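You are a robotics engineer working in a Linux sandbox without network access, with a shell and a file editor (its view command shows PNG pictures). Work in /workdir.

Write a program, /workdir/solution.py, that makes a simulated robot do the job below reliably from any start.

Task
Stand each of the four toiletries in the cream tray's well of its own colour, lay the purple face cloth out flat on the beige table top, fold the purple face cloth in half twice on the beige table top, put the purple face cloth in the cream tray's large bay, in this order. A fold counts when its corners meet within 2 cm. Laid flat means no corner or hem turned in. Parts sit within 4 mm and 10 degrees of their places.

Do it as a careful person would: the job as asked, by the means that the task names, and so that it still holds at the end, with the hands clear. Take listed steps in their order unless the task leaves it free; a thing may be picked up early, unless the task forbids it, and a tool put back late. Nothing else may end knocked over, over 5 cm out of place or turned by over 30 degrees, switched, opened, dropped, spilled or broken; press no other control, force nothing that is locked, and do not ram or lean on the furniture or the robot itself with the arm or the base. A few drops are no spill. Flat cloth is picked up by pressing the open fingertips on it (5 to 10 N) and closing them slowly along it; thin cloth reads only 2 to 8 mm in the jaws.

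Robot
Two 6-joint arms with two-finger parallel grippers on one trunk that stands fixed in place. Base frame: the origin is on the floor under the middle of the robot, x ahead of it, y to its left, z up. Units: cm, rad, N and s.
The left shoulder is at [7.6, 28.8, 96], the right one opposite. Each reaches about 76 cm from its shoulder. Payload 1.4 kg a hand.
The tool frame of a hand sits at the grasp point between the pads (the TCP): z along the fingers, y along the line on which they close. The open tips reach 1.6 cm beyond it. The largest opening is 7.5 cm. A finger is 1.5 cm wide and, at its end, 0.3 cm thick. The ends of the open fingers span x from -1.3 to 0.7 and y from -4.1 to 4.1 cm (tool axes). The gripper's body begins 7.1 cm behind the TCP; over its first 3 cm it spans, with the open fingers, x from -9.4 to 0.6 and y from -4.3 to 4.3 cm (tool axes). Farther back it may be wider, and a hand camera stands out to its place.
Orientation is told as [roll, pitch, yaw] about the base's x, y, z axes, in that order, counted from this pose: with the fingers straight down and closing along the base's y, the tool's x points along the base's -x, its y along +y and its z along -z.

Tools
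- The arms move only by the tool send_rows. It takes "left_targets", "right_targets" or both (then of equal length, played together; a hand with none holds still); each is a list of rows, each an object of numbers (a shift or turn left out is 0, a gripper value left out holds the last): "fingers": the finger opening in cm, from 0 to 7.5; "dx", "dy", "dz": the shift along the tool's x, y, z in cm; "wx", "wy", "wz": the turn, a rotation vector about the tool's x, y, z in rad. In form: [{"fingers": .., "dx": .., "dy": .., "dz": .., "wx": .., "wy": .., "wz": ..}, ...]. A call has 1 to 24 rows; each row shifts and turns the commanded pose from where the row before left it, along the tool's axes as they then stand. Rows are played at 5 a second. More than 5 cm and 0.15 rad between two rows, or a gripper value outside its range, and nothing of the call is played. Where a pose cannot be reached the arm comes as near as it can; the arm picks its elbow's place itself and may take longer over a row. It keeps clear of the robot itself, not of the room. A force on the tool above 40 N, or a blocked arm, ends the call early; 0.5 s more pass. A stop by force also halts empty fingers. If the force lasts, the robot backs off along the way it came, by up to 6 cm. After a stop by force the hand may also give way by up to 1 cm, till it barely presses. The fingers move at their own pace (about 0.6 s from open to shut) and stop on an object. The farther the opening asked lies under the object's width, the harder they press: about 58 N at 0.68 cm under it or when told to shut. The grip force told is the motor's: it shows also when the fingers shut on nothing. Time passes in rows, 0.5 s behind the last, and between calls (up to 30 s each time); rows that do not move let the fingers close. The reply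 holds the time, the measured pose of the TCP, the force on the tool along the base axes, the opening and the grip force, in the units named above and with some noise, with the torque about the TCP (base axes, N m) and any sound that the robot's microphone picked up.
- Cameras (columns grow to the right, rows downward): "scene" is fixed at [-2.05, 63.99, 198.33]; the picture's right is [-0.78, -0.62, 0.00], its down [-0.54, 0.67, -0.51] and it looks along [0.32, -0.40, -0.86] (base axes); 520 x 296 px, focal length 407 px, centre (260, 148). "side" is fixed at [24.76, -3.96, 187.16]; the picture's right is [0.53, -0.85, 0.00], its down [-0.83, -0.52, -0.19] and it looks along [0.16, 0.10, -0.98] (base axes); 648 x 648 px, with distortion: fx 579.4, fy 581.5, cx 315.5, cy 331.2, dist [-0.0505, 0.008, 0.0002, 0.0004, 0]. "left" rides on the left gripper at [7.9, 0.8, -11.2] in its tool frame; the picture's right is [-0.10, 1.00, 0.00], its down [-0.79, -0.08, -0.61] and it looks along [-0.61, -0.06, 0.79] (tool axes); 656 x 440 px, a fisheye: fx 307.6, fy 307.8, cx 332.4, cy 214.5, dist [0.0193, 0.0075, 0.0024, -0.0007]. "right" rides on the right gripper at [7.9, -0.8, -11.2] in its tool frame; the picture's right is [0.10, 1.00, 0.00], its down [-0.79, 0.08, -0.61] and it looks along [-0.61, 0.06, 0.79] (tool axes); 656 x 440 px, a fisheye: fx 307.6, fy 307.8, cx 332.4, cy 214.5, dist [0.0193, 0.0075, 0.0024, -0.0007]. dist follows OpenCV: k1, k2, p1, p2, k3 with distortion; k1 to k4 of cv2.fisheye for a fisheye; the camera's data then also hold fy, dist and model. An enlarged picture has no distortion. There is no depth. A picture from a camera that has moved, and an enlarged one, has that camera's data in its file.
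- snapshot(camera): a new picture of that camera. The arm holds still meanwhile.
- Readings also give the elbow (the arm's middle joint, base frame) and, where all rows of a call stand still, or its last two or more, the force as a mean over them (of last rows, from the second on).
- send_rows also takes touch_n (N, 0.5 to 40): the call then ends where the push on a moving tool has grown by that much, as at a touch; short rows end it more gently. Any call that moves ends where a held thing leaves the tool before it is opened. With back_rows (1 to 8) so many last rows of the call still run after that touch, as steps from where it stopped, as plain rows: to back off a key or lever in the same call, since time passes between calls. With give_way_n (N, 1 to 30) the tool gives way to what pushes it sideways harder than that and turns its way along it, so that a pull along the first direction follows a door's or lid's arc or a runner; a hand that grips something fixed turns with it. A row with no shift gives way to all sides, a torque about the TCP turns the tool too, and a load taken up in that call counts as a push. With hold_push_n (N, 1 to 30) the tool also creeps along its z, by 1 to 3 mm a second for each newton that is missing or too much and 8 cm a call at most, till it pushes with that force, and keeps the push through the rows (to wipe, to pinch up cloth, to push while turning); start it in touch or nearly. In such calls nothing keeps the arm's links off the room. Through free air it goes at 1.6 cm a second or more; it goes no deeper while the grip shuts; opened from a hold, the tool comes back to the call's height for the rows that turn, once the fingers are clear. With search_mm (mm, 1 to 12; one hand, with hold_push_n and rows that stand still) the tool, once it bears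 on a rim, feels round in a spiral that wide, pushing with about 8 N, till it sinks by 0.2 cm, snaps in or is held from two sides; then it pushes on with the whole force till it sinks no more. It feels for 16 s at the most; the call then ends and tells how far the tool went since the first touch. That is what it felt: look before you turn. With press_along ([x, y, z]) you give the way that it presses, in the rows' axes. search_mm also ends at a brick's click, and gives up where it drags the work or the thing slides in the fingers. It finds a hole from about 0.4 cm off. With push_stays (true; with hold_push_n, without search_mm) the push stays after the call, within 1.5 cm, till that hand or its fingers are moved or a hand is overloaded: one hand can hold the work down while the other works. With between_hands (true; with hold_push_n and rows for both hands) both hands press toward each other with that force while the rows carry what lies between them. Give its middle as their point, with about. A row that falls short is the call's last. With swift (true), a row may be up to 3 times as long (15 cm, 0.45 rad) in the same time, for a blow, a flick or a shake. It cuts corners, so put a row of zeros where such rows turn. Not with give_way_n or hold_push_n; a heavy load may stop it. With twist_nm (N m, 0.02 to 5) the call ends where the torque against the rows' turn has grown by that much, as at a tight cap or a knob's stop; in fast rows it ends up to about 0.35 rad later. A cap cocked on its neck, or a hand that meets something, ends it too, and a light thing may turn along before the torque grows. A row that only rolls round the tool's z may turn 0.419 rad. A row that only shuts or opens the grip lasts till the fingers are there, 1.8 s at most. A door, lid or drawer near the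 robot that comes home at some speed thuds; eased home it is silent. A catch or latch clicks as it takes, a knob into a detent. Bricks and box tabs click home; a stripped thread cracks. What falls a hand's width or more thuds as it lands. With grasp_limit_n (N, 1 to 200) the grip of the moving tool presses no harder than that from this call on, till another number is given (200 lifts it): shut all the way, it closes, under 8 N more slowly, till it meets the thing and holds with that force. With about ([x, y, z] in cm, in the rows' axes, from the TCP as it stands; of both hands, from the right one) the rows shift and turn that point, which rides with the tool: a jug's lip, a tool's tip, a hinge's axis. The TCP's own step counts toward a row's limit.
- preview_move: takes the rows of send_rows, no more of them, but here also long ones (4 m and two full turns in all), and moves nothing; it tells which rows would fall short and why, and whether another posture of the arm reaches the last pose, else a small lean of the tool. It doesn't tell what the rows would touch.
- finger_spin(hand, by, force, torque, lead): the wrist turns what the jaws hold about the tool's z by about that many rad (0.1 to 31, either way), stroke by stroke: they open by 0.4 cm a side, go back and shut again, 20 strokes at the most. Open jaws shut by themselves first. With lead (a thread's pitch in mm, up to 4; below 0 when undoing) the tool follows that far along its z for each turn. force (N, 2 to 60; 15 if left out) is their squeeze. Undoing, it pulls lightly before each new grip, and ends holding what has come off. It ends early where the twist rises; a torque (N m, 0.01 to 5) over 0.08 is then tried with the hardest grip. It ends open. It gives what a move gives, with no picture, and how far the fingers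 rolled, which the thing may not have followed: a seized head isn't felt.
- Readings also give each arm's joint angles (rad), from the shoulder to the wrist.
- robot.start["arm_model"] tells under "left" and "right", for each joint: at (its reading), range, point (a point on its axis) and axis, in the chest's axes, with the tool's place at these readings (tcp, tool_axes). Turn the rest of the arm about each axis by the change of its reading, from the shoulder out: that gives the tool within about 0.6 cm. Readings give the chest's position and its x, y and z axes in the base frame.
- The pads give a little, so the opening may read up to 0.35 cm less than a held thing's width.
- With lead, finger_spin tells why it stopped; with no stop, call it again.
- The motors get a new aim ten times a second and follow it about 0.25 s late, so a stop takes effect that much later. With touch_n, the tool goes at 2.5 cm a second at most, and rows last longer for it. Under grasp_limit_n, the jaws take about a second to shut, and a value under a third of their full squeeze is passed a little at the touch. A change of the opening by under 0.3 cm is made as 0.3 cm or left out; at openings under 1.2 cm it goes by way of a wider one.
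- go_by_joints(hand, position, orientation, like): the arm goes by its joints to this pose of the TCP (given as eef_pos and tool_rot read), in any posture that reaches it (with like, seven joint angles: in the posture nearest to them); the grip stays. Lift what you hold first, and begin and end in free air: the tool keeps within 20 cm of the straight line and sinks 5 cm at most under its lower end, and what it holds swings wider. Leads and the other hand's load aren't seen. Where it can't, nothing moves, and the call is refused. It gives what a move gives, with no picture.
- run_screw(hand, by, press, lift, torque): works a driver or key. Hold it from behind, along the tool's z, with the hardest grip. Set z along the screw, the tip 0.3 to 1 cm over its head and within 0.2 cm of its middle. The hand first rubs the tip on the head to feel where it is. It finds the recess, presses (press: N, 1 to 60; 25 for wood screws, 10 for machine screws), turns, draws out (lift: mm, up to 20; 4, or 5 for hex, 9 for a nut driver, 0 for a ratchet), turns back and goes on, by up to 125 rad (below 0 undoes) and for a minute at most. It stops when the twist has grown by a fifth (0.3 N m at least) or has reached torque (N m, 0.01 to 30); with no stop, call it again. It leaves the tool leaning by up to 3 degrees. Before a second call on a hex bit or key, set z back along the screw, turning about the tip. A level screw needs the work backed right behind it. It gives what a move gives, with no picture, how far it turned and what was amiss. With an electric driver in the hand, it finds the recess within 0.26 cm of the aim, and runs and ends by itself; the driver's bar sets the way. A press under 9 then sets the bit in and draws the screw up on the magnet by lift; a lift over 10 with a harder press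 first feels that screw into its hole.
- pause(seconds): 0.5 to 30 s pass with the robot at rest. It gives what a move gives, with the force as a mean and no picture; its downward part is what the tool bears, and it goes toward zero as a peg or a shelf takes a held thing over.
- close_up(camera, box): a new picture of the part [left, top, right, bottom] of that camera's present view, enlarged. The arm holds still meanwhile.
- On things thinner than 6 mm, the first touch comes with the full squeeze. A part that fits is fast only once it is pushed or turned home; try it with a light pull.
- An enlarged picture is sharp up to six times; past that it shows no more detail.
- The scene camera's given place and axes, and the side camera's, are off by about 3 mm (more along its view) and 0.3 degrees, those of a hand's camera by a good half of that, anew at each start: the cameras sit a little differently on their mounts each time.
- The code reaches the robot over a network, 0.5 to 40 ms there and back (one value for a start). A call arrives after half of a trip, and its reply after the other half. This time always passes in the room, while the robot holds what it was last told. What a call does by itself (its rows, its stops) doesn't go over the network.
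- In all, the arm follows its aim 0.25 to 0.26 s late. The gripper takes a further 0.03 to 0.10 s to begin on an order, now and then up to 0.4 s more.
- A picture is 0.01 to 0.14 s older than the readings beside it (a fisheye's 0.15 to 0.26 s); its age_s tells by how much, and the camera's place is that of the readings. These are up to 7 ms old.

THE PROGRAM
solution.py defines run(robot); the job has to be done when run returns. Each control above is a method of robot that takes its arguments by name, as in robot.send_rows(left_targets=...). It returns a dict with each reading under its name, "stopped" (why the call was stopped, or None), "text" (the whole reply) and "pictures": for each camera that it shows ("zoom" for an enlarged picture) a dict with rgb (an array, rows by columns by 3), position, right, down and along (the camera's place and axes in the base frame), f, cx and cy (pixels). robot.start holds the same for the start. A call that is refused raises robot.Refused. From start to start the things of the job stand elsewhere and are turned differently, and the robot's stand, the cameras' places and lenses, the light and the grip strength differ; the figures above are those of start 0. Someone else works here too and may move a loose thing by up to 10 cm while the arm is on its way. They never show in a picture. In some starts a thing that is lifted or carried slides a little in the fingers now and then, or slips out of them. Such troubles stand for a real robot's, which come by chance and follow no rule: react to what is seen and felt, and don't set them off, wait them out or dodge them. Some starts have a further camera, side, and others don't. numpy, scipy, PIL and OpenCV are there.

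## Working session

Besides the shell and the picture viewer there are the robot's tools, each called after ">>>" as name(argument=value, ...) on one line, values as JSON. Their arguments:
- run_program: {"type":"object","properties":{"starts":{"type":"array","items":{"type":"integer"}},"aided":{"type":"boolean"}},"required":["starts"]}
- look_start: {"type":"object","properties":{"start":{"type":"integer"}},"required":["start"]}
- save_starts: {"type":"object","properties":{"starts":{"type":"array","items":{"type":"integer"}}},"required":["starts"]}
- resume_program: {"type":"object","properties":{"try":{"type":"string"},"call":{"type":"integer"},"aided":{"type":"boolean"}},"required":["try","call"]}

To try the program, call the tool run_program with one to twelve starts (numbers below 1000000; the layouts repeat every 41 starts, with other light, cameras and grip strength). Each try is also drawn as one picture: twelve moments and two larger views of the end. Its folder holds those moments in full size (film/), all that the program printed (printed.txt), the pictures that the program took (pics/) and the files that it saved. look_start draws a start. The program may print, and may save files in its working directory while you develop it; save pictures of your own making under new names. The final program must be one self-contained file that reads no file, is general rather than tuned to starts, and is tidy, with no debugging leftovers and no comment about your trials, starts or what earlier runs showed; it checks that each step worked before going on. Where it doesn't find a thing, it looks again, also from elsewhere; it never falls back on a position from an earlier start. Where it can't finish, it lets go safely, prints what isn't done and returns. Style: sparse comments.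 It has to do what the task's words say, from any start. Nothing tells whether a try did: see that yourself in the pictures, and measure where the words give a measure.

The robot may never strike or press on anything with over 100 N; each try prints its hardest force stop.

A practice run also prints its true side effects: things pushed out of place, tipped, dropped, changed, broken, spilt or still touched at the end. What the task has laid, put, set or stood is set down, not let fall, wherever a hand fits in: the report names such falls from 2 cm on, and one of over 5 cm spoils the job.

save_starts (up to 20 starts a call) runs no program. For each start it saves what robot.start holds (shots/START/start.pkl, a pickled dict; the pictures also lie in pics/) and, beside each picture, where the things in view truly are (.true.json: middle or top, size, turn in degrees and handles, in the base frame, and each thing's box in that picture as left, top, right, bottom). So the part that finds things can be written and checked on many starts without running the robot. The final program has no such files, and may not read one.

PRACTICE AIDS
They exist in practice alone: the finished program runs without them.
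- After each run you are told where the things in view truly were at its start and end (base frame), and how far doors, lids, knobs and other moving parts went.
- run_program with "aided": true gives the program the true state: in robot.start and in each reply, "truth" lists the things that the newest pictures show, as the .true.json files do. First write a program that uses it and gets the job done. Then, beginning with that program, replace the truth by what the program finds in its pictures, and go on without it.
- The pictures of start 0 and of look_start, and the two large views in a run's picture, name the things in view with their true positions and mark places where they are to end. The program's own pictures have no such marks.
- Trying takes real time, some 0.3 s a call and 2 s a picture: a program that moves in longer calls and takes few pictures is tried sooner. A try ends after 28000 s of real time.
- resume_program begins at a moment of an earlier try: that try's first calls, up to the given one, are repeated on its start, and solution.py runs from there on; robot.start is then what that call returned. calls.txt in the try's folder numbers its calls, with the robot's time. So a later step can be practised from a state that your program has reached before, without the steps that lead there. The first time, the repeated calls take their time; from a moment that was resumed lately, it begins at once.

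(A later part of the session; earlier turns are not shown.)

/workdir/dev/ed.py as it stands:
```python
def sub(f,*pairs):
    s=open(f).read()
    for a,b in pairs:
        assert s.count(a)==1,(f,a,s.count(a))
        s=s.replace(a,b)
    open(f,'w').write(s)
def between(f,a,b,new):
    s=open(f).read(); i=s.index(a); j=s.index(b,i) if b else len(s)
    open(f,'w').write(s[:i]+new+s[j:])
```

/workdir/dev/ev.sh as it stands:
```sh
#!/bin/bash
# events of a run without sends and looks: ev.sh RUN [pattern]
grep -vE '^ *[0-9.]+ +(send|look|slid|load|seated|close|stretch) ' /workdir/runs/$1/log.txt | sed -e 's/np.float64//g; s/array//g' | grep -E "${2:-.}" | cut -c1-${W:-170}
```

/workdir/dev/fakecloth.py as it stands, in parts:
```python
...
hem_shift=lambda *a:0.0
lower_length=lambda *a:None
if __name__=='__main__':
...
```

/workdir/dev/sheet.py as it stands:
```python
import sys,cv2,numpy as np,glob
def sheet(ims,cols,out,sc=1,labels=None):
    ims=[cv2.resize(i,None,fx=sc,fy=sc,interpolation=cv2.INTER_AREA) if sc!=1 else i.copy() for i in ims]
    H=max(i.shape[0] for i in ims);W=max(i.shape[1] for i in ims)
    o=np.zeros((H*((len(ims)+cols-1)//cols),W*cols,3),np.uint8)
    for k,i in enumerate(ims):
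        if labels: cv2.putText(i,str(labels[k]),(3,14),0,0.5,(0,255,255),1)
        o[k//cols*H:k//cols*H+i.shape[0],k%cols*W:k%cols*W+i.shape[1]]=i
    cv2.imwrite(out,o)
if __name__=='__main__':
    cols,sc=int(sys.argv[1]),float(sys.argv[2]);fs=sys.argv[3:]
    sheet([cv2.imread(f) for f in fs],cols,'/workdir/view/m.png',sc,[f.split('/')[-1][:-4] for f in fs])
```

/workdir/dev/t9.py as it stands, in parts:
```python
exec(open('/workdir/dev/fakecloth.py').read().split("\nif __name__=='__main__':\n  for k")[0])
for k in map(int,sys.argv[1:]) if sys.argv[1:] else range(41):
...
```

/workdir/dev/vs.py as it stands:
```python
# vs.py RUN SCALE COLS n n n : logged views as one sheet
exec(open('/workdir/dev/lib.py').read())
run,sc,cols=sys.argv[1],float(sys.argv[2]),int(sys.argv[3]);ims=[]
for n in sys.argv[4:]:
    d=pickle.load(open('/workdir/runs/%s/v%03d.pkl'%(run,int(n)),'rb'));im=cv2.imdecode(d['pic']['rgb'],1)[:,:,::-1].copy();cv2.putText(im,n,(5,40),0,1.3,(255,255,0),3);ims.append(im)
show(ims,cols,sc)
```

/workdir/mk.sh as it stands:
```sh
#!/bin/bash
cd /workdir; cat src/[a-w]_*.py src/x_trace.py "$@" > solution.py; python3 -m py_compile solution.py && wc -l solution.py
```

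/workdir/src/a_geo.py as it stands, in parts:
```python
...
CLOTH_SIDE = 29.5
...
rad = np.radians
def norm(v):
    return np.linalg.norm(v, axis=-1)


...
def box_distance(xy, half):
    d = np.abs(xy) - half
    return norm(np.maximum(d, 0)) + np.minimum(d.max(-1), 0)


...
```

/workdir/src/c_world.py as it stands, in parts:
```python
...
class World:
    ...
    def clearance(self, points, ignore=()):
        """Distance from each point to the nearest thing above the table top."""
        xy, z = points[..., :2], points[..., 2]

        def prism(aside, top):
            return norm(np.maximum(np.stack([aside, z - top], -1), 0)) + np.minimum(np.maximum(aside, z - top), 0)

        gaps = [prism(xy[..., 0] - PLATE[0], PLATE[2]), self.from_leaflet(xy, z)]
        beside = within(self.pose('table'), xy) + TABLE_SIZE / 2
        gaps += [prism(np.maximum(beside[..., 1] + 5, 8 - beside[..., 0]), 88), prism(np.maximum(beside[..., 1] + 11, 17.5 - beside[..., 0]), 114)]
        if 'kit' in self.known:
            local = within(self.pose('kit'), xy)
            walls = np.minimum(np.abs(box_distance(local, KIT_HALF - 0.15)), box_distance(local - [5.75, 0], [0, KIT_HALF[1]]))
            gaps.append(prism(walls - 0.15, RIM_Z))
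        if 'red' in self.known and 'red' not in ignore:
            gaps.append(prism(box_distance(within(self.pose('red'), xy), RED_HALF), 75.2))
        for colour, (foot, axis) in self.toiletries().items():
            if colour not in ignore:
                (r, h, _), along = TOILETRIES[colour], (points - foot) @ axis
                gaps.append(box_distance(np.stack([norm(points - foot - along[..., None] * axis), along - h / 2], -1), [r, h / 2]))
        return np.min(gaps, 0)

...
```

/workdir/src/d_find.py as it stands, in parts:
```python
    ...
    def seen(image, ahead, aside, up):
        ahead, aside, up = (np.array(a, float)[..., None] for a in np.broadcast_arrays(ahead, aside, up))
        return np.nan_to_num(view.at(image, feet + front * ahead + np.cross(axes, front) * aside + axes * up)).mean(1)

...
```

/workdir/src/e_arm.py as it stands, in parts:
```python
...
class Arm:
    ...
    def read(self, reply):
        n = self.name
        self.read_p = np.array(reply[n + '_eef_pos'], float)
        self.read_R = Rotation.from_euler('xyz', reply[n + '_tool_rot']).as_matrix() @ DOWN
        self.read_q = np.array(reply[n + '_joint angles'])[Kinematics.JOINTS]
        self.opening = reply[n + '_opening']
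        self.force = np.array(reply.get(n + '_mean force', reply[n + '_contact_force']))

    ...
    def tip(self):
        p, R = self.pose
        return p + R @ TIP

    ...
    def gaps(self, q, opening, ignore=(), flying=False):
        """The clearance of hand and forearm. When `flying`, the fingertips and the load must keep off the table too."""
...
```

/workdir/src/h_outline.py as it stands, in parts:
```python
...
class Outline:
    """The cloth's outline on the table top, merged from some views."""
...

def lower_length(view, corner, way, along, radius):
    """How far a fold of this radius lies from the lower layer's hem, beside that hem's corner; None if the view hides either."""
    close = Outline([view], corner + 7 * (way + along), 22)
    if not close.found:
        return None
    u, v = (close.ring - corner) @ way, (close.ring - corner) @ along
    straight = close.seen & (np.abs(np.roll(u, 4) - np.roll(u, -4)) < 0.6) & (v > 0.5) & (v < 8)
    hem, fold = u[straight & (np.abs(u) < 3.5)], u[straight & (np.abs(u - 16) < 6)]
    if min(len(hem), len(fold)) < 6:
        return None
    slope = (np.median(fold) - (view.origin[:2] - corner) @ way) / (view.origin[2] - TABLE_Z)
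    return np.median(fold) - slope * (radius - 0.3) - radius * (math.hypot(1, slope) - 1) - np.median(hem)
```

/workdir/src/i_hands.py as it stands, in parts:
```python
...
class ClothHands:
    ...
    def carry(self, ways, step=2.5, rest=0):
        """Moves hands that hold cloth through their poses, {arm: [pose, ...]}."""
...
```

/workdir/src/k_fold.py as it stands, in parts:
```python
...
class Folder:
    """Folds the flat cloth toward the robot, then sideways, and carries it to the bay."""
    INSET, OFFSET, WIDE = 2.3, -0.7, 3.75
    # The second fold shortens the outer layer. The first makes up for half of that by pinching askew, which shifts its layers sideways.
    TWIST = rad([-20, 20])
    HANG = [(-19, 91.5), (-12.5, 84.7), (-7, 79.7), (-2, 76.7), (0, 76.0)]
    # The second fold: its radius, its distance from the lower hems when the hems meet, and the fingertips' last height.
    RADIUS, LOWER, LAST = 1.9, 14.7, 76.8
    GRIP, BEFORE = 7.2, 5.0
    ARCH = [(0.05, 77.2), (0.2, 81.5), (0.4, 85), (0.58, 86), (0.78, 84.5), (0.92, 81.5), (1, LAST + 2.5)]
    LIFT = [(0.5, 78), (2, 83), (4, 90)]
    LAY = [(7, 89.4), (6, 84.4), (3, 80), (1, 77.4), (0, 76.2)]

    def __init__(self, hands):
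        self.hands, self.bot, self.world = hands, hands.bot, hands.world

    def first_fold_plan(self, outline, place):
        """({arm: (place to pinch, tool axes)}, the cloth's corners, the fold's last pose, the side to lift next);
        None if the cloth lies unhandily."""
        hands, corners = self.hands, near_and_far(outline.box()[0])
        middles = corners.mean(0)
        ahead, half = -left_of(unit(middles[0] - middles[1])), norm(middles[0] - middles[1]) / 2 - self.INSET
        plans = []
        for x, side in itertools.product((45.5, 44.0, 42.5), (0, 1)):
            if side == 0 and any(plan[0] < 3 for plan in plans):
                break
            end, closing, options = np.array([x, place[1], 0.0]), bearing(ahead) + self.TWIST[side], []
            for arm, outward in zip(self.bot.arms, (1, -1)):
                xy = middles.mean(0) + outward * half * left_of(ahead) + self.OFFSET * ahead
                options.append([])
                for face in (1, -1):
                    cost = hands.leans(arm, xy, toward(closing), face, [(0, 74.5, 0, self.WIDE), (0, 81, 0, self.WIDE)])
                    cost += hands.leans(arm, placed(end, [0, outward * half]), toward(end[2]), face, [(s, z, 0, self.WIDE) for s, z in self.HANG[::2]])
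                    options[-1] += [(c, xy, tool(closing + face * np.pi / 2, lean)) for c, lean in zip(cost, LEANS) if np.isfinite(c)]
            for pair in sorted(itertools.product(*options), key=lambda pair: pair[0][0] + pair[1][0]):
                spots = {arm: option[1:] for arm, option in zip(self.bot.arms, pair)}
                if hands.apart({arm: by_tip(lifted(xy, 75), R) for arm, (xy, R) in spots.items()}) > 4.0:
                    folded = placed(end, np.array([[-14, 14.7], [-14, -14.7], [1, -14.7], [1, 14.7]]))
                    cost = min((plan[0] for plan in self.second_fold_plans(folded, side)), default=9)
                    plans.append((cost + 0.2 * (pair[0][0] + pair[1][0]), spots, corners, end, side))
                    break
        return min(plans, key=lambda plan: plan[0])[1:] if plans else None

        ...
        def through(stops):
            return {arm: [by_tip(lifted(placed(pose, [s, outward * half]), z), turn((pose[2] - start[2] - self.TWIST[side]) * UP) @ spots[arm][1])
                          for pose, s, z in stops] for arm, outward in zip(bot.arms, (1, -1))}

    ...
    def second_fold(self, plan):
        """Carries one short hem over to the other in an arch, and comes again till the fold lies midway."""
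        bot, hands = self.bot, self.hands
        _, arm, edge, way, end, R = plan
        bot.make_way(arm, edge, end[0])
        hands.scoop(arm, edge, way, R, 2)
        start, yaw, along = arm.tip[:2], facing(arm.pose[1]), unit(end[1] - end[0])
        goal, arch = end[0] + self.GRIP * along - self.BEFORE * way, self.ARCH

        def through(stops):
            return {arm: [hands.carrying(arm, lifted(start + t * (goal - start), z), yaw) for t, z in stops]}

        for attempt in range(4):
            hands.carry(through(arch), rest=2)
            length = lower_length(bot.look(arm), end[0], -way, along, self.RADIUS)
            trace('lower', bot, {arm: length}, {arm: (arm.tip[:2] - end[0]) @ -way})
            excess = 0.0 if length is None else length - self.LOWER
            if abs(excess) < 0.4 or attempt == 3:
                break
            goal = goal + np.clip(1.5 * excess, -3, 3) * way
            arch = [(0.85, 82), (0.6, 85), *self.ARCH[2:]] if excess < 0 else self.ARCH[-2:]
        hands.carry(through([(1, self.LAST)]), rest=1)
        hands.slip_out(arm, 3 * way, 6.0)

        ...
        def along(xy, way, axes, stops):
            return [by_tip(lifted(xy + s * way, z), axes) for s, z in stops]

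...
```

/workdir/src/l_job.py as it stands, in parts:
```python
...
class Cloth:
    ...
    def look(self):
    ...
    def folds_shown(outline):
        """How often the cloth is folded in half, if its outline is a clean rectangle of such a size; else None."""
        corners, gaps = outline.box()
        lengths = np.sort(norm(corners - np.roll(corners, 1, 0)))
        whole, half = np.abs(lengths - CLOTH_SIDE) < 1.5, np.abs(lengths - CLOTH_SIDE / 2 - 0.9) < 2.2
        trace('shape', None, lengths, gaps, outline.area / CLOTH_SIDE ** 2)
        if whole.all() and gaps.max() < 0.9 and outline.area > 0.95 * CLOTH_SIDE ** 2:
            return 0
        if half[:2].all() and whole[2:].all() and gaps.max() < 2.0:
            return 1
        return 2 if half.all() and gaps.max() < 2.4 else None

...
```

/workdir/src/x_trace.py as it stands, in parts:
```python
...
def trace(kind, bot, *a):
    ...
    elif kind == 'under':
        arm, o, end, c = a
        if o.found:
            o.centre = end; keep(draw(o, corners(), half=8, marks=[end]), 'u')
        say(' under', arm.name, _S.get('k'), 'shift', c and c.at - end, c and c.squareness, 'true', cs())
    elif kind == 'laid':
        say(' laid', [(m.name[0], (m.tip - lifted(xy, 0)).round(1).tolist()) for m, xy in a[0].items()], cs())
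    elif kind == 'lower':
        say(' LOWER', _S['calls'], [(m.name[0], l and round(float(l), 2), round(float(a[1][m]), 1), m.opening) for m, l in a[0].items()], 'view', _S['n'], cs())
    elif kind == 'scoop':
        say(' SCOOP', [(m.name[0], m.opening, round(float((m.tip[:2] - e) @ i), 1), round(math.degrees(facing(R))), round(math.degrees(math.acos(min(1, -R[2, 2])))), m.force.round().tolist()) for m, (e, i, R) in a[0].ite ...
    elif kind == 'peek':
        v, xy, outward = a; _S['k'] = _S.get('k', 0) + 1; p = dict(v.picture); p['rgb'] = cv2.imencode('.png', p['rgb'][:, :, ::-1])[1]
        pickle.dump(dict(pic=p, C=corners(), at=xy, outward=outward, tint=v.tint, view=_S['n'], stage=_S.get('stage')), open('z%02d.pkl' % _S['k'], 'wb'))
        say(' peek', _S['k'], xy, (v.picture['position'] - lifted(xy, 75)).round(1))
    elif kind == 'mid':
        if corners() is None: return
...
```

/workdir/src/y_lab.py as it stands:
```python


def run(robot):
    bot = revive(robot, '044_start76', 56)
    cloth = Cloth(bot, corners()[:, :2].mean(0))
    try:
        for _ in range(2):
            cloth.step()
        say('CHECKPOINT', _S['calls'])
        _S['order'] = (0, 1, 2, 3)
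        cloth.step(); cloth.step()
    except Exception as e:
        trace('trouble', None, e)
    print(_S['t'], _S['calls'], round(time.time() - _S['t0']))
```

```bash
cd /workdir; W=230 dev/ev.sh 066_start76 'MID|PINCH|LOWER|SCOOP|FOLD|shape|TROUBLE|CHECK|STAGE'; python3 dev/sheet.py 4 1 runs/066_start76/c*_o.png
```

```text
 98.5 shape 3 [29.29 29.49 29.88 30.08] [0.21 0.3  0.34 0.1 ] 1.03
 98.5 STAGE 3 0 0 0 [29.2, 29.2, 29.4, 29.6, 41.4, 41.6] [[58.8, 19.5, 75.0], [58.2, -10.1, 74.3], [29.0, -9.5, 74.5], [29.4, 19.7, 75.2]]
105.2  MID [('l', 'aim', -0.45, 'tip', -0.22, -1.8, 7.45), ('r', 'aim', -0.39, 'tip', 0.04, 2.2, 7.51)] sides [29.4  29.21] z [75.2 74.5 75.  74.3] view 4
115.0  PINCH [('l', 0.4, [0.3, 0.0, 74.2], [-0.0, -1.0, 10.0], -111, 0), ('r', 0.61, [-0.0, -0.1, 74.1], [-0.0, 0.0, 8.0], 69, 0)]
115.0  MID [('l', 'aim', -0.45, 'tip', -0.13, -2.1, 0.4), ('r', 'aim', -0.39, 'tip', -0.44, 2.3, 0.61)] sides [26.2 26.4] z [75.2 74.6 74.9 74.3] view 4
129.6 shape 16 [14.67 14.94 29.81 31.13] [0.2  0.8  0.46 0.51] 0.53
129.6 STAGE 16 1 None 0 [1.3, 1.4, 28.4, 29.5, 29.6, 30.7] [[33.0, 20.2, 74.4], [33.8, -9.4, 74.3], [33.0, -10.5, 74.8], [33.5, 19.0, 75.5]]
129.6 FOLD 1 [[0.5, -1.2, 75.5, 74.4], [-0.8, -1.1, 74.8, 74.3]] hems 29.5 29.6 idx [3 2 0 1]
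142.2  PINCH [('l', 0.45, [0.2, -0.6, 74.6], [0.0, -1.0, 8.0], -3, 0), ('r', 0.67, [0.1, 0.9, 74.6], [-1.0, 0.0, 6.0], 0, 0)]
156.2 CHECKPOINT 28
158.5 shape 31 [14.25 19.66 27.94 30.49] [0.58 0.38 0.1  2.87] 0.56
158.5 STAGE 31 0 None 0 [1.8, 15.4, 16.5, 17.9, 28.2, 28.9] [[36.2, 5.7, 74.3], [29.2, -9.2, 75.1], [27.5, -9.9, 75.5], [28.5, 19.0, 74.7]]
171.8  PINCH [('l', 0.67, [-0.1, -0.6, 74.2], [-0.0, -0.0, 18.0], -27, 0), ('r', 0.65, [0.4, 0.2, 74.3], [0.0, 0.0, 14.0], 41, 0)]
187.9 shape 46 [26.59 26.62 28.44 29.87] [0.39 0.41 1.06 0.37] 0.9
187.9 STAGE 46 0 None 0 [22.6, 23.1, 28.7, 29.5, 36.8, 37.2] [[52.3, 19.3, 74.3], [52.4, -10.2, 74.3], [29.3, -9.4, 74.8], [29.7, 19.3, 74.3]]
196.4  PINCH [('l', 0.27, [-0.1, -0.6, 74.6], [1.0, -1.0, 8.0], -14, 10), ('r', 0.29, [0.2, 0.9, 74.6], [-2.0, -0.0, 7.0], 24, 20)]
```

View /workdir/view/m.png

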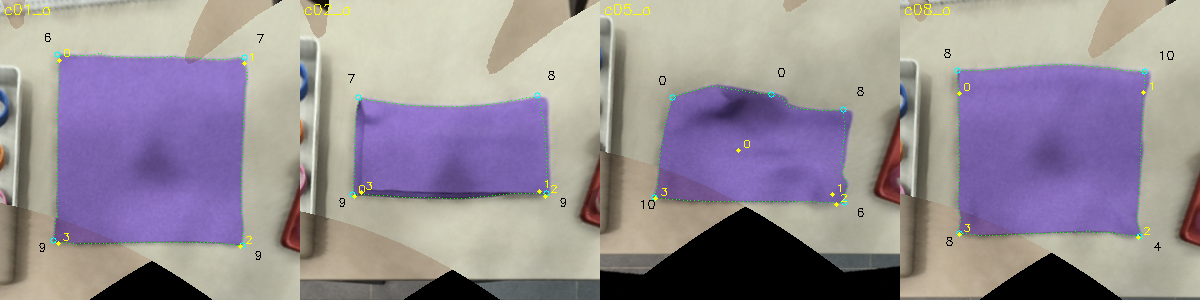

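```bash
cd /workdir && python3 - <<'E'
exec(open('dev/ed.py').read())
sub('src/l_job.py',
("        if half[:2].all() and whole[2:].all() and gaps.max() < 2.0:","        if half[:2].all() and np.abs(lengths[2:] - CLOTH_SIDE - 0.8).max() < 2.2 and gaps.max() < 2.0:"))
E
./mk.sh src/y_lab.py
```

```text
2673 solution.py
```

>>> resume_program(try="044_start76", call=56, aided=true)

```text
start 76: the program ran to its end; ended at 209 s after 62 calls; force stops 0; side effects: none; picture: runs/067_start76/film.png
truly, at the start (base frame, cm): cream shower kit tray middle [39.2, 40.5, 75.7], turned -92.0 degrees; shower gel bottle middle [36.5, -30.9, 79.8], turned -109.0 degrees; shampoo bottle middle [39.0, -23.3, 79.3], turned -109.0 degrees; hand cream jar middle [31.4, -20.8, 76.9], turned -109.0 degrees; deodorant stick middle [28.9, -28.3, 78.1], turned -109.0 degrees; purple face cloth middle [58.8, -30.9, 75.8], its own corners [[58.9, -29.1, 74.3], [70.1, -24.6, 74.3], [53.0, -39.1, 74.3], [43.4, -26.6, 74.4]], 40% lying open; beige table top top [59.5, 18.0, 74.0], turned -90.0 degrees; cream tray's large bay top [39.4, 44.8, 74.4], turned -92.0 degrees; red toiletry tray middle [34.0, -25.8, 74.6], turned -109.0 degrees; glass cleaner spray middle [42.8, -59.0, 99.0], turned -6.0 degrees; glass cleaner trigger middle [39.4, -58.6, 108.2], turned to -0.0 degrees (shut 0.0, open 20.0); sanitiser trigger middle [52.4, -57.8, 108.2], turned to -0.0 degrees (shut 0.0, open 20.0); sanitiser spray middle [55.8, -58.1, 99.0], turned -5.0 degrees
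truly, at the end (base frame, cm): cream shower kit tray middle [39.2, 40.5, 75.7], turned -92.0 degrees; shower gel bottle middle [36.5, -30.9, 79.8], turned -109.0 degrees; shampoo bottle middle [39.0, -23.3, 79.3], turned -109.0 degrees; hand cream jar middle [31.4, -20.8, 76.9], turned -109.0 degrees; deodorant stick middle [28.9, -28.3, 78.1], turned -109.0 degrees; purple face cloth middle [41.0, 45.2, 76.2], its own corners [[34.9, 37.3, 77.3], [36.0, 40.8, 75.7], [35.0, 39.7, 74.8], [36.4, 37.3, 74.7]], 25% lying open; beige table top top [59.5, 18.0, 74.0], turned -90.0 degrees; cream tray's large bay top [39.4, 44.8, 74.4], turned -92.0 degrees; glass cleaner trigger middle [39.4, -58.6, 108.2], turned to -0.0 degrees (shut 0.0, open 20.0); glass cleaner spray middle [42.8, -59.0, 99.0], turned -6.0 degrees; descaler spray middle [43.4, -68.5, 99.0], turned 13.0 degrees; red toiletry tray middle [34.0, -25.8, 74.6], turned -109.0 degrees; sanitiser trigger middle [52.4, -57.8, 108.2], turned to -0.0 degrees (shut 0.0, open 20.0); sanitiser spray middle [55.8, -58.1, 99.0], turned -5.0 degrees; leaflet middle [76.5, 20.6, 87.3], turned -84.0 degrees; toilet gel bottle middle [44.7, -78.9, 97.4], turned 15.0 degrees
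truly, parts that move: glass cleaner trigger turns from 0 (shut) to 20 (open) degrees: -0 at the start, -0 to -0 on the way, -0 at the end; sanitiser trigger turns from 0 (shut) to 20 (open) degrees: -0 at the start, -0 to -0 on the way, -0 at the end; descaler trigger turns from 0 (shut) to 20 (open) degrees: -0 at the start, -0 to -0 on the way, -0 at the end; degreaser trigger turns from 0 (shut) to 20 (open) degrees: -0 at the start, -0 to -0 on the way, -0 at the end
208.4 62 350
```

```bash
cd /workdir; W=230 dev/ev.sh 067_start76 'MID|PINCH|LOWER|SCOOP|FOLD|shape|TROUBLE|CHECK|laid|bay'; python3 dev/sheet.py 4 1 runs/067_start76/c*_o.png
```

```text
 98.5 shape 3 [29.3  29.52 29.83 30.09] [0.32 0.27 0.33 0.03] 1.03
105.2  MID [('l', 'aim', -0.48, 'tip', -0.24, -1.8, 7.45), ('r', 'aim', -0.37, 'tip', 0.06, 2.1, 7.51)] sides [29.4  29.21] z [75.2 74.5 75.  74.3] view 4
110.5  PINCH [('l', 0.41, [0.1, 0.1, 74.1], [-1.0, -1.0, 10.0], -111, 0), ('r', 0.4, [-0.1, -0.1, 74.1], [-0.0, -0.0, 8.0], 69, 0)]
110.5  MID [('l', 'aim', -0.48, 'tip', -0.33, -2.0, 0.41), ('r', 'aim', -0.37, 'tip', -0.45, 2.3, 0.4)] sides [26.2 26.3] z [75.2 74.6 74.9 74.3] view 4
125.2 shape 16 [14.54 14.82 30.16 30.9 ] [0.34 0.32 0.63 0.55] 0.52
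125.2 FOLD 1 [[0.1, -1.0, 75.2, 74.4], [-1.5, -0.8, 74.3, 74.5]] hems 29.5 29.7 idx [3 2 0 1]
150.1  SCOOP [('l', 0.61, 2.8, -1, 0, [-1.0, 3.0, 10.0])] [[34.9, 19.6, 75.8], [33.7, -8.2, 74.5], [32.3, -9.1, 74.3], [34.5, 19.2, 76.7]]
154.2  LOWER 30 [('l', 15.89, 5.6, 0.58)] view 10 [[35.7, -1.5, 80.6], [33.7, -8.3, 74.4], [32.3, -9.3, 74.3], [33.1, -6.6, 80.0]]
156.1  LOWER 32 [('l', 15.22, 3.8, 0.58)] view 11 [[35.4, -3.5, 81.2], [33.7, -8.4, 74.4], [32.3, -9.3, 74.3], [33.3, -8.3, 81.0]]
158.1  LOWER 34 [('l', 15.76, 3.1, 0.58)] view 12 [[35.2, -4.3, 80.8], [33.7, -8.4, 74.4], [32.3, -9.4, 74.3], [33.1, -9.0, 80.3]]
159.9  LOWER 36 [('l', 16.36, 1.3, 0.58)] view 13 [[34.9, -5.9, 80.4], [33.7, -8.5, 74.5], [32.4, -9.7, 74.4], [33.0, -10.5, 80.5]]
163.6 CHECKPOINT 39
167.1 shape 42 [15.12 16.37 16.6  17.48] [0.95 1.19 0.59 0.51] 0.31
167.1 FOLD 2 L1 [33.7, -8.5, 74.3] L2..4 [[-1.5, 1.1, 74.3], [-1.0, 4.4, 74.3], [-0.2, 3.3, 76.2]] spread 4.5
186.1  SCOOP [('l', 0.97, 3.0, -87, 0, [-1.0, 1.0, 7.0])] [[33.9, -11.7, 78.1], [34.7, -8.3, 75.9], [34.2, -9.0, 74.9], [33.0, -11.3, 75.0]]
199.1  laid [('l', [0.7, 0.1, 76.9])] [[37.1, 37.3, 78.5], [38.1, 40.9, 77.1], [37.9, 40.3, 76.0], [36.7, 37.2, 75.9]]
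205.3 shape 59 [12.09 15.35 15.51 15.99] [1.11 1.11 0.76 0.09] 0.25
205.3 FOLD 2 L1 [36.0, 40.8, 75.7] L2..4 [[-1.0, 1.1, 74.8], [0.4, 3.5, 74.7], [-1.1, 3.5, 77.3]] spread 3.7
205.3 bay 59 [-8.09 -5.86] [8.35 9.48]
```

View /workdir/view/m.png

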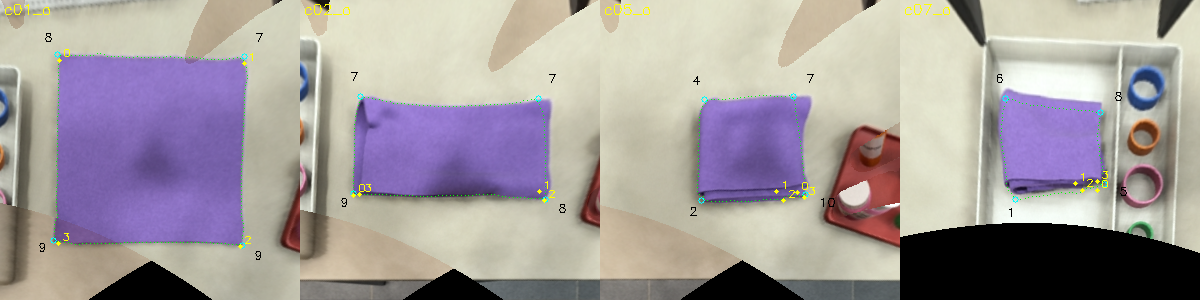

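```bash
cd /workdir && for r in $(grep -l LOWER runs/0[3-6]*/log.txt | cut -d/ -f2); do echo "== $r"; W=400 dev/ev.sh $r 'LOWER|SCOOP|FOLD 2|L2..4' | sed -e 's/\[\[.*\]\]$//' | cut -c1-110 | awk '!/FOLD 2/ || !s++' | head -7; done 2>/dev/null | tail -75; python3 dev/vs.py 067_start76 0.6 4 10 11 12 13
```

```text
== 043_start35
417.1  SCOOP left 0.81 shift 0.09 facing 1 lean 0 [ 0.  3. 10.] 
421.5  LOWER 240 [('l', 14.77, 5.9, 0.77)] view 71 
428.6 F2 246 0 L1 [34.3, -9.0, 74.3] L2..4 [[-1.9, 0.0, 74.3], [-2.2, 1.0, 75.6], [0.0, -1.5, 77.4]] spread 3.
== 044_start76
327.4  SCOOP left 0.65 shift 0.0 facing 2 lean 0 [-0.  3. 11.] 
331.7  LOWER 184 [('l', 15.9, 6.2, 0.59)] view 57 
333.6  LOWER 186 [('l', 15.45, 5.3, 0.59)] view 58 
340.7 F2 192 0 L1 [33.3, -8.5, 74.3] L2..4 [[0.6, 1.9, 74.6], [0.3, 1.4, 75.2], [3.0, 0.7, 77.1]] spread 3.1
359.1  SCOOP left 0.67 shift -0.05 facing -87 lean 0 [-3.  0.  9.] 
== 044_start92
392.4  SCOOP left 0.45 shift -0.0 facing 0 lean 0 [ 1.  2. 10.] 
396.6  LOWER 220 [('l', 16.73, 6.7, 0.42)] view 67 
398.5  LOWER 222 [('l', 15.43, 4.3, 0.42)] view 68 
405.6 F2 228 0 L1 [33.8, -13.5, 74.4] L2..4 [[-0.5, 0.8, 74.9], [-0.1, 1.1, 75.5], [1.5, -0.4, 76.5]] spread 2
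429.4  SCOOP left 0.72 shift -0.07 facing -88 lean 0 [-2. -0.  8.] 
== 044_start93
420.9  SCOOP left 0.73 shift 0.01 facing 1 lean 0 [-3.  3. 10.] 
425.1  LOWER 236 [('l', 14.98, 6.2, 0.66)] view 71 
432.3 F2 242 0 L1 [33.1, -11.6, 74.4] L2..4 [[-1.0, 0.1, 75.1], [0.0, 0.9, 75.9], [1.7, -1.1, 76.5]] spread 3.
450.2  SCOOP left 0.89 shift -0.06 facing -88 lean 0 [-2.  0.  8.] 
== 045_start76
174.7  SCOOP left 0.67 shift -0.01 facing 22 lean 0 [-2.  3. 11.] 
179.1  LOWER 50 [('l', 15.51, 6.3, 0.59)] view 16 
181.1  LOWER 52 [('l', 14.45, 5.3, 0.59)] view 17 
185.4  LOWER 54 [('l', 15.22, 6.5, 0.59)] view 18 
192.7 F2 60 L1 [41.3, -12.3, 74.3] L2..4 [[-1.4, 0.2, 74.4], [-1.4, 1.2, 74.9], [-1.5, -1.9, 76.9]] spread 3.1
209.3 N2 72 (5, 5) (-1, 0) L1 [40.2, -12.7, 74.3] L2..4 [[-1.4, 0.2, 74.5], [-1.5, 1.2, 74.8], [-1.5, -1.8, 76
219.3 N2 80 (5, 5) (0, -1) L1 [39.6, -11.9, 74.3] L2..4 [[-1.5, 0.2, 74.4], [-1.6, 1.1, 74.9], [-1.4, -1.9, 76
== 047_start76
139.5  SCOOP left 0.61 shift 0.02 facing 6 lean 0 [ 1.  2. 10.] 
143.9  LOWER 37 [('l', 16.47, 5.8, 0.56)] view 14 
145.8  LOWER 39 [('l', 15.36, 3.8, 0.56)] view 15 
153.1 F2 45 L1 [37.3, -10.7, 74.4] L2..4 [[-3.7, -0.6, 74.3], [-2.2, -0.3, 75.4], [-0.1, -3.4, 78.8]] spread 4
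== 056_start123
328.4  SCOOP [('r', 0.81, 2.6, 0, 0, [0.0, -3.0, 12.0])] 
332.6  LOWER 191 [('r', 14.97, 6.5, 0.67)] view 53 
339.4 FOLD 2 L1 [30.9, 5.8, 74.3] L2..4 [[0.7, 1.0, 74.8], [0.5, 0.5, 76.0], [1.0, -0.8, 76.4]] spread 1.8
353.2  SCOOP [('l', 3.74, 1.3, 0, 30, [0.0, 1.0, -1.0])] 
371.6  SCOOP [('l', 5.99, 1.4, 0, 30, [0.0, 0.0, -0.0])] 
391.2  SCOOP [('l', 5.27, 1.0, 0, 30, [-0.0, -1.0, 1.0])] 
410.9  SCOOP [('l', 5.26, 1.0, 0, 30, [-0.0, -1.0, 1.0])] 
== 056_start128
378.0  SCOOP [('r', 0.59, 2.9, 0, 0, [-2.0, -3.0, 10.0])] 
382.1  LOWER 230 [('r', None, 6.5, 0.57)] view 60 
389.6 FOLD 2 L1 [40.1, 4.5, 76.6] L2..4 [[-7.8, -4.4, 76.7], [-6.9, -4.9, 74.7], [-3.5, -6.3, 74.3]] spread 9.
403.9  SCOOP [('l', 4.5, 1.7, -91, 0, [-0.0, -0.0, 1.0])] 
425.2  SCOOP [('l', 0.68, 3.6, -90, 0, [-0.0, -0.0, 1.0])] 
447.8  SCOOP [('l', 0.32, 5.0, -93, 0, [-3.0, 1.0, 7.0])] 
== 056_start133
368.6  SCOOP [('r', 0.69, 2.9, 1, 0, [-0.0, -3.0, 9.0])] 
372.9  LOWER 228 [('r', 15.83, 6.5, 0.62)] view 58 
374.9  LOWER 230 [('r', 15.08, 5.3, 0.62)] view 59 
381.9 FOLD 2 L1 [31.5, 12.6, 74.3] L2..4 [[2.3, 1.0, 75.0], [-1.1, 0.0, 74.9], [-0.3, -1.0, 75.5]] spread 3.5
== 056_start142
300.1  SCOOP [('l', 0.42, 2.3, -2, 5, [1.0, -3.0, 6.0])] 
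304.2  LOWER 189 [('l', 14.99, 6.0, 0.41)] view 47 
315.2 FOLD 2 L1 [33.1, 27.3, 74.3] L2..4 [[0.9, 0.5, 74.8], [-0.3, -0.1, 75.3], [-1.0, -1.7, 76.3]] spread 2.9
335.8  SCOOP [('l', 5.97, 1.3, 89, 0, [-2.0, 0.0, 2.0])] 
366.0  SCOOP [('l', 5.94, 1.2, 89, 0, [-1.0, 1.0, 3.0])] 
395.1  SCOOP [('l', 6.0, 1.4, 89, 0, [0.0, -0.0, 0.0])] 
425.0  SCOOP [('l', 5.95, 1.1, 89, 0, [-2.0, 1.0, 3.0])] 
== 061_start76
153.2  SCOOP [('l', 0.72, 2.8, -2, 0, [-1.0, 3.0, 10.0])] 
157.4  LOWER 30 [('l', 16.07, 6.4, 0.68)] view 10 
159.2  LOWER 32 [('l', 15.07, 5.0, 0.68)] view 11 
165.9 FOLD 2 L1 [33.8, -8.6, 74.3] L2..4 [[-1.8, 0.8, 74.5], [-2.9, 0.0, 74.4], [-3.0, -0.7, 76.1]] spread 3.1
== 067_start76
150.1  SCOOP [('l', 0.61, 2.8, -1, 0, [-1.0, 3.0, 10.0])] 
154.2  LOWER 30 [('l', 15.89, 5.6, 0.58)] view 10 
156.1  LOWER 32 [('l', 15.22, 3.8, 0.58)] view 11 
158.1  LOWER 34 [('l', 15.76, 3.1, 0.58)] view 12 
159.9  LOWER 36 [('l', 16.36, 1.3, 0.58)] view 13 
167.1 FOLD 2 L1 [33.7, -8.5, 74.3] L2..4 [[-1.5, 1.1, 74.3], [-1.0, 4.4, 74.3], [-0.2, 3.3, 76.2]] spread 4.5
186.1  SCOOP [('l', 0.97, 3.0, -87, 0, [-1.0, 1.0, 7.0])] 
```

View /workdir/view/m.png

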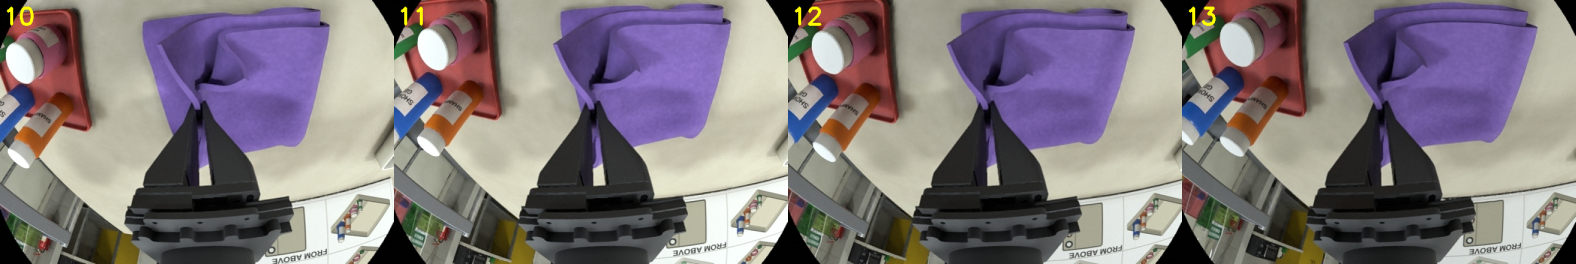

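```bash
cd /workdir && for r in 048 049 050 051 052 053 054 055 057 058 059 060; do echo $r; W=260 dev/ev.sh ${r}_start76 | grep -E "hems|PINCH| MID" | tail -3 | sed -e 's/sides.*//' | cut -c1-160; done; git -C /workdir status >/dev/null 2>&1; diff <(sed -n '/def first_fold(/,/def second_fold_plans/p' old/src_ctx13/k_fold.py) <(sed -n '/def first_fold(/,/def second_fold_plans/p' src/k_fold.py); grep -n "HANG =" old/src_ctx1[23]/k_fold.py; ls runs/058_start76
```

```text
048
111.0  PINCH [('l', 0.58, [0.1, -0.5, 74.2], [-1.0, 1.0, 17.0], 0, 0), ('r', 0.65, [-0.1, 0.6, 74.2], [0.0, -0.0, 12.0], 0, 0)]
128.5 F1 22 8 [[-5.9, -1.4, 74.5, 74.3], [-1.6, -0.8, 75.6, 74.3]] hems 28.3 28.6 idx [3 2 0 1]
049
106.6  PINCH [('l', 0.0, [0.1, -0.2, 74.2], [-1.0, 0.0, 18.0], -44, 0), ('r', 0.34, [0.1, 0.3, 74.2], [1.0, 1.0, 13.0], 45, 0)]
120.6  PINCH [('l', 0.68, [0.4, 0.1, 74.1], [-4.0, 0.0, 20.0], -97, 0)]
139.2 F1 29 9 [[-5.8, -4.0, 74.3, 74.3], [-1.1, 0.2, 75.5, 74.7]] hems 25.9 29.7 idx [3 2 0 1]
050
112.2  PINCH [('l', 0.77, [0.3, 0.1, 74.2], [-2.0, -1.0, 19.0], -83, 0), ('r', 0.38, [0.3, 0.1, 74.2], [-1.0, -1.0, 13.0], 83, 0)]
128.7 F1 21 8 [[-2.8, -1.5, 74.5, 74.3], [0.7, -0.9, 75.1, 74.6]] hems 29.3 29.7 idx [3 2 0 1]
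051
112.5  PINCH [('l', 0.67, [0.5, 0.2, 74.2], [-2.0, -1.0, 18.0], -86, 0), ('r', 0.58, [0.3, 0.1, 74.3], [-1.0, 0.0, 13.0], 86, 0)]
052
122.0 F1 [[-0.9, 0.2, 75.4, 74.3], [-1.4, 0.2, 74.5, 74.3]] hems 29.7 29.7 idx [3 2 0 1]
053
122.0 F1 [[-0.9, 0.2, 75.4, 74.3], [-1.4, 0.2, 74.5, 74.3]] hems 29.7 29.7 idx [3 2 0 1]
054
055
126.9 F1 26 8 [[-1.8, -1.0, 76.7, 74.3], [-1.9, -0.6, 75.9, 74.3]] hems 29.1 29.5 idx [3 2 0 1]
057
109.9  PINCH [('l', 0.41, [0.3, 0.1, 74.2], [0.0, -1.0, 10.0], -113, 0), ('r', 0.38, [-0.1, 0.0, 74.1], [0.0, 0.0, 8.0], 67, 0)]
109.9  MID [('l', 'aim', 0.09, 'tip', 0.38, -2.0, 0.41), ('r', 'aim', 0.15, 'tip', 0.02, 2.4, 0.38)] 
119.7 F1 15 6 0 [[-2.4, -1.2, 75.2, 74.4], [-2.5, -1.1, 74.6, 74.3]] hems 29.6 29.7 idx [3 2 0 1]
058
109.8  PINCH [('l', 0.41, [0.3, 0.1, 74.2], [-1.0, -1.0, 11.0], -113, 0), ('r', 0.4, [-0.0, -0.1, 74.2], [0.0, 0.0, 8.0], 67, 0)]
109.8  MID [('l', 'aim', -0.49, 'tip', -0.15, -2.0, 0.41), ('r', 'aim', -0.45, 'tip', -0.47, 2.3, 0.4)] 
119.8 F1 15 6 0 [[0.4, -1.4, 75.5, 74.3], [-0.6, -1.4, 74.8, 74.3]] hems 29.6 29.6 idx [3 2 0 1]
059
110.0  PINCH [('l', 0.4, [0.4, -0.0, 74.2], [-0.0, -1.0, 10.0], -113, 0), ('r', 0.38, [-0.1, 0.0, 74.2], [1.0, 1.0, 8.0], 67, 0)]
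110.0  MID [('l', 'aim', -0.93, 'tip', -0.53, -2.1, 0.4), ('r', 'aim', -0.85, 'tip', -0.92, 2.5, 0.38)] 
120.0 F1 15 6 0 [[0.7, -2.1, 75.7, 74.3], [1.4, -1.8, 75.0, 74.3]] hems 29.4 29.7 idx [3 2 0 1]
060
110.6  PINCH [('l', 0.41, [0.3, 0.0, 74.2], [-2.0, -0.0, 11.0], -113, 0), ('r', 0.38, [-0.1, -0.0, 74.2], [-0.0, 0.0, 9.0], 67, 0)]
110.6  MID [('l', 'aim', -1.39, 'tip', -1.06, -2.0, 0.41), ('r', 'aim', -1.25, 'tip', -1.35, 2.5, 0.38)] 
121.3 F1 15 6 0 [[-4.0, -1.2, 76.5, 74.3], [-5.0, -1.1, 74.6, 74.3]] hems 29.3 29.3 idx [3 2 0 1]
12c12
<             spots[arm] = (near + far) / 2 + ((a - b) / 2 + self.ASKEW[k - side]) * ahead + (c + self.INSET) * inward, spots[arm][1]
---
>             spots[arm] = (near + far) / 2 + ((a - b) / 2 + self.OFFSET) * ahead + (c + self.INSET) * inward, spots[arm][1]
21c21
<             return {arm: [by_tip(lifted(placed(pose, [s, outward * half]), z), turn((pose[2] - start[2]) * UP) @ spots[arm][1])
---
>             return {arm: [by_tip(lifted(placed(pose, [s, outward * half]), z), turn((pose[2] - start[2] - self.TWIST[side]) * UP) @ spots[arm][1])
24c24
<         hands.carry(through([(start, 0, 78), (start, 0, 89.5), (end, *self.HANG[0])]), rest=3)
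---
>         hands.carry(through([(start, 0, 78), (start, 0, self.HANG[0][1]), (end, *self.HANG[0])]), rest=3)
old/src_ctx13/k_fold.py:14:    HANG = [(-18, 89.5), (-12.5, 84.5), (-7, 79.7), (-2, 76.7), (0, 76.0)]
c01_o.png
calls.txt
film
film.png
log.txt
o01.pkl
pics
printed.txt
solution.py
v001.pkl
v002.pkl
v003.pkl
v004.pkl
v005.pkl
v006.pkl
```

```bash
cd /workdir && export OMP_NUM_THREADS=1 && python3 - <<'E'
exec(open('dev/ed.py').read())
between('src/h_outline.py','def lower_length(','    slope = ','''def hem_and_fold(view, corner, way, along, radius):
    """How far from a corner of the lower layer its hem and a fold of this radius lie; None if the view hides the fold."""
    close = Outline([view], corner + 7 * (way + along), 22)
    if not close.found:
        return None
    u, v = (close.ring - corner) @ way, (close.ring - corner) @ along
    straight = close.seen & (np.abs(np.roll(u, 4) - np.roll(u, -4)) < 0.6) & (v > 0.5) & (v < 8)
    hem, fold = u[straight & (u > -0.5) & (u < 3)], u[straight & (np.abs(u - 16) < 6)]
    if len(fold) < 6:
        return None
''')
sub('src/h_outline.py',("    return np.median(fold) - slope * (radius - 0.3) - radius * (math.hypot(1, slope) - 1) - np.median(hem)",
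"    return np.median(hem) if len(hem) > 5 else 0.0, np.median(fold) - slope * (radius - 0.3) - radius * (math.hypot(1, slope) - 1)"))
sub('src/k_fold.py',
('INSET, OFFSET, WIDE = 2.3, -0.7, 3.75','INSET, WIDE = 2.3, 3.75'),
('TWIST = rad([-20, 20])','TWIST, OFFSETS = rad([-20, 20]), (-0.7, -0.85)'),
('self.OFFSET * ahead\n','self.OFFSETS[0] * ahead\n'),
('self.OFFSET) * ahead','self.OFFSETS[k != side]) * ahead'),
('1.9, 14.7, 76.8','1.9, 14.85, 76.8'),
('GRIP, BEFORE = 7.2, 5.0','GRIP, BEFORE = 7.2, 6.0'),
('''            length = lower_length(bot.look(arm), end[0], -way, along, self.RADIUS)
            trace('lower', bot, {arm: length}, {arm: (arm.tip[:2] - end[0]) @ -way})
            excess = 0.0 if length is None else length - self.LOWER
            if abs(excess) < 0.4 or attempt == 3:
                break
            goal = goal + np.clip(1.5 * excess, -3, 3) * way
''','''            seen = hem_and_fold(bot.look(arm), end[0], -way, along, self.RADIUS)
            if seen is None:
                break
            hem = hem if attempt else seen[0]
            excess = np.clip(seen[1] - hem - self.LOWER, -2, ((end[0] - goal) @ way - 3.0) / 1.5)
            trace('lower', bot, {arm: seen[1] - hem}, {arm: (arm.tip[:2] - end[0]) @ -way}, seen[0])
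            if -0.45 < excess < 0.25 or attempt == 3:
                break
            goal = goal + 1.5 * excess * way
'''))
sub('src/k_fold.py',('''        for attempt in range(4):
            hands.carry(through(arch), rest=2)''','''        hem = 0.0
        for attempt in range(4):
            hands.carry(through(arch), rest=2)'''))
sub('src/x_trace.py',("for m, l in a[0].items()], 'view'","for m, l in a[0].items()], 'hem', a[2], 'view'"))
sub('src/c_world.py',("gaps.append(box_distance(np.stack([norm(points - foot - along[..., None] * axis), along - h / 2], -1), [r, h / 2]))",
"gaps.append(box_distance(np.stack([norm(points - foot - along[..., None] * axis), along - h / 2], -1), [r, h / 2]) - self.berth)"))
sub('dev/fakecloth.py',('lower_length=','hem_and_fold='))
E
grep -n "self.known" src/c_world.py | head -3; sed -n 1,60p src/c_world.py | grep -n "def __init__" -A12; tail -12 dev/fakecloth.py
```

```text
108:        self.known, self.filled = set(), set()
122:        self.known.add(name)
135:        trays = [(self.pose(n), half) for n, half in (('kit', KIT_HALF), ('red', RED_HALF)) if n in self.known]
        yield placed(W.pose('kit'),sq*7.8+[BAY_X,0])
    for P in shapes():
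        o=FO(P);Outline=lambda *a,**k:o
        try:
            cl.centre=o.centre
            if cl.step():out.append('DONE')
        except Trouble as e:out.append('TROUBLE '+str(e))
    try:
        for _ in range(2):cl.tray.put_back()
        bot.park(*bot.arms)
    except Trouble as e:out.append('TROUBLE '+str(e))
    print(k,p,*out,round(rb.t),'%.0fs'%(time.time()-t0),flush=True)
```

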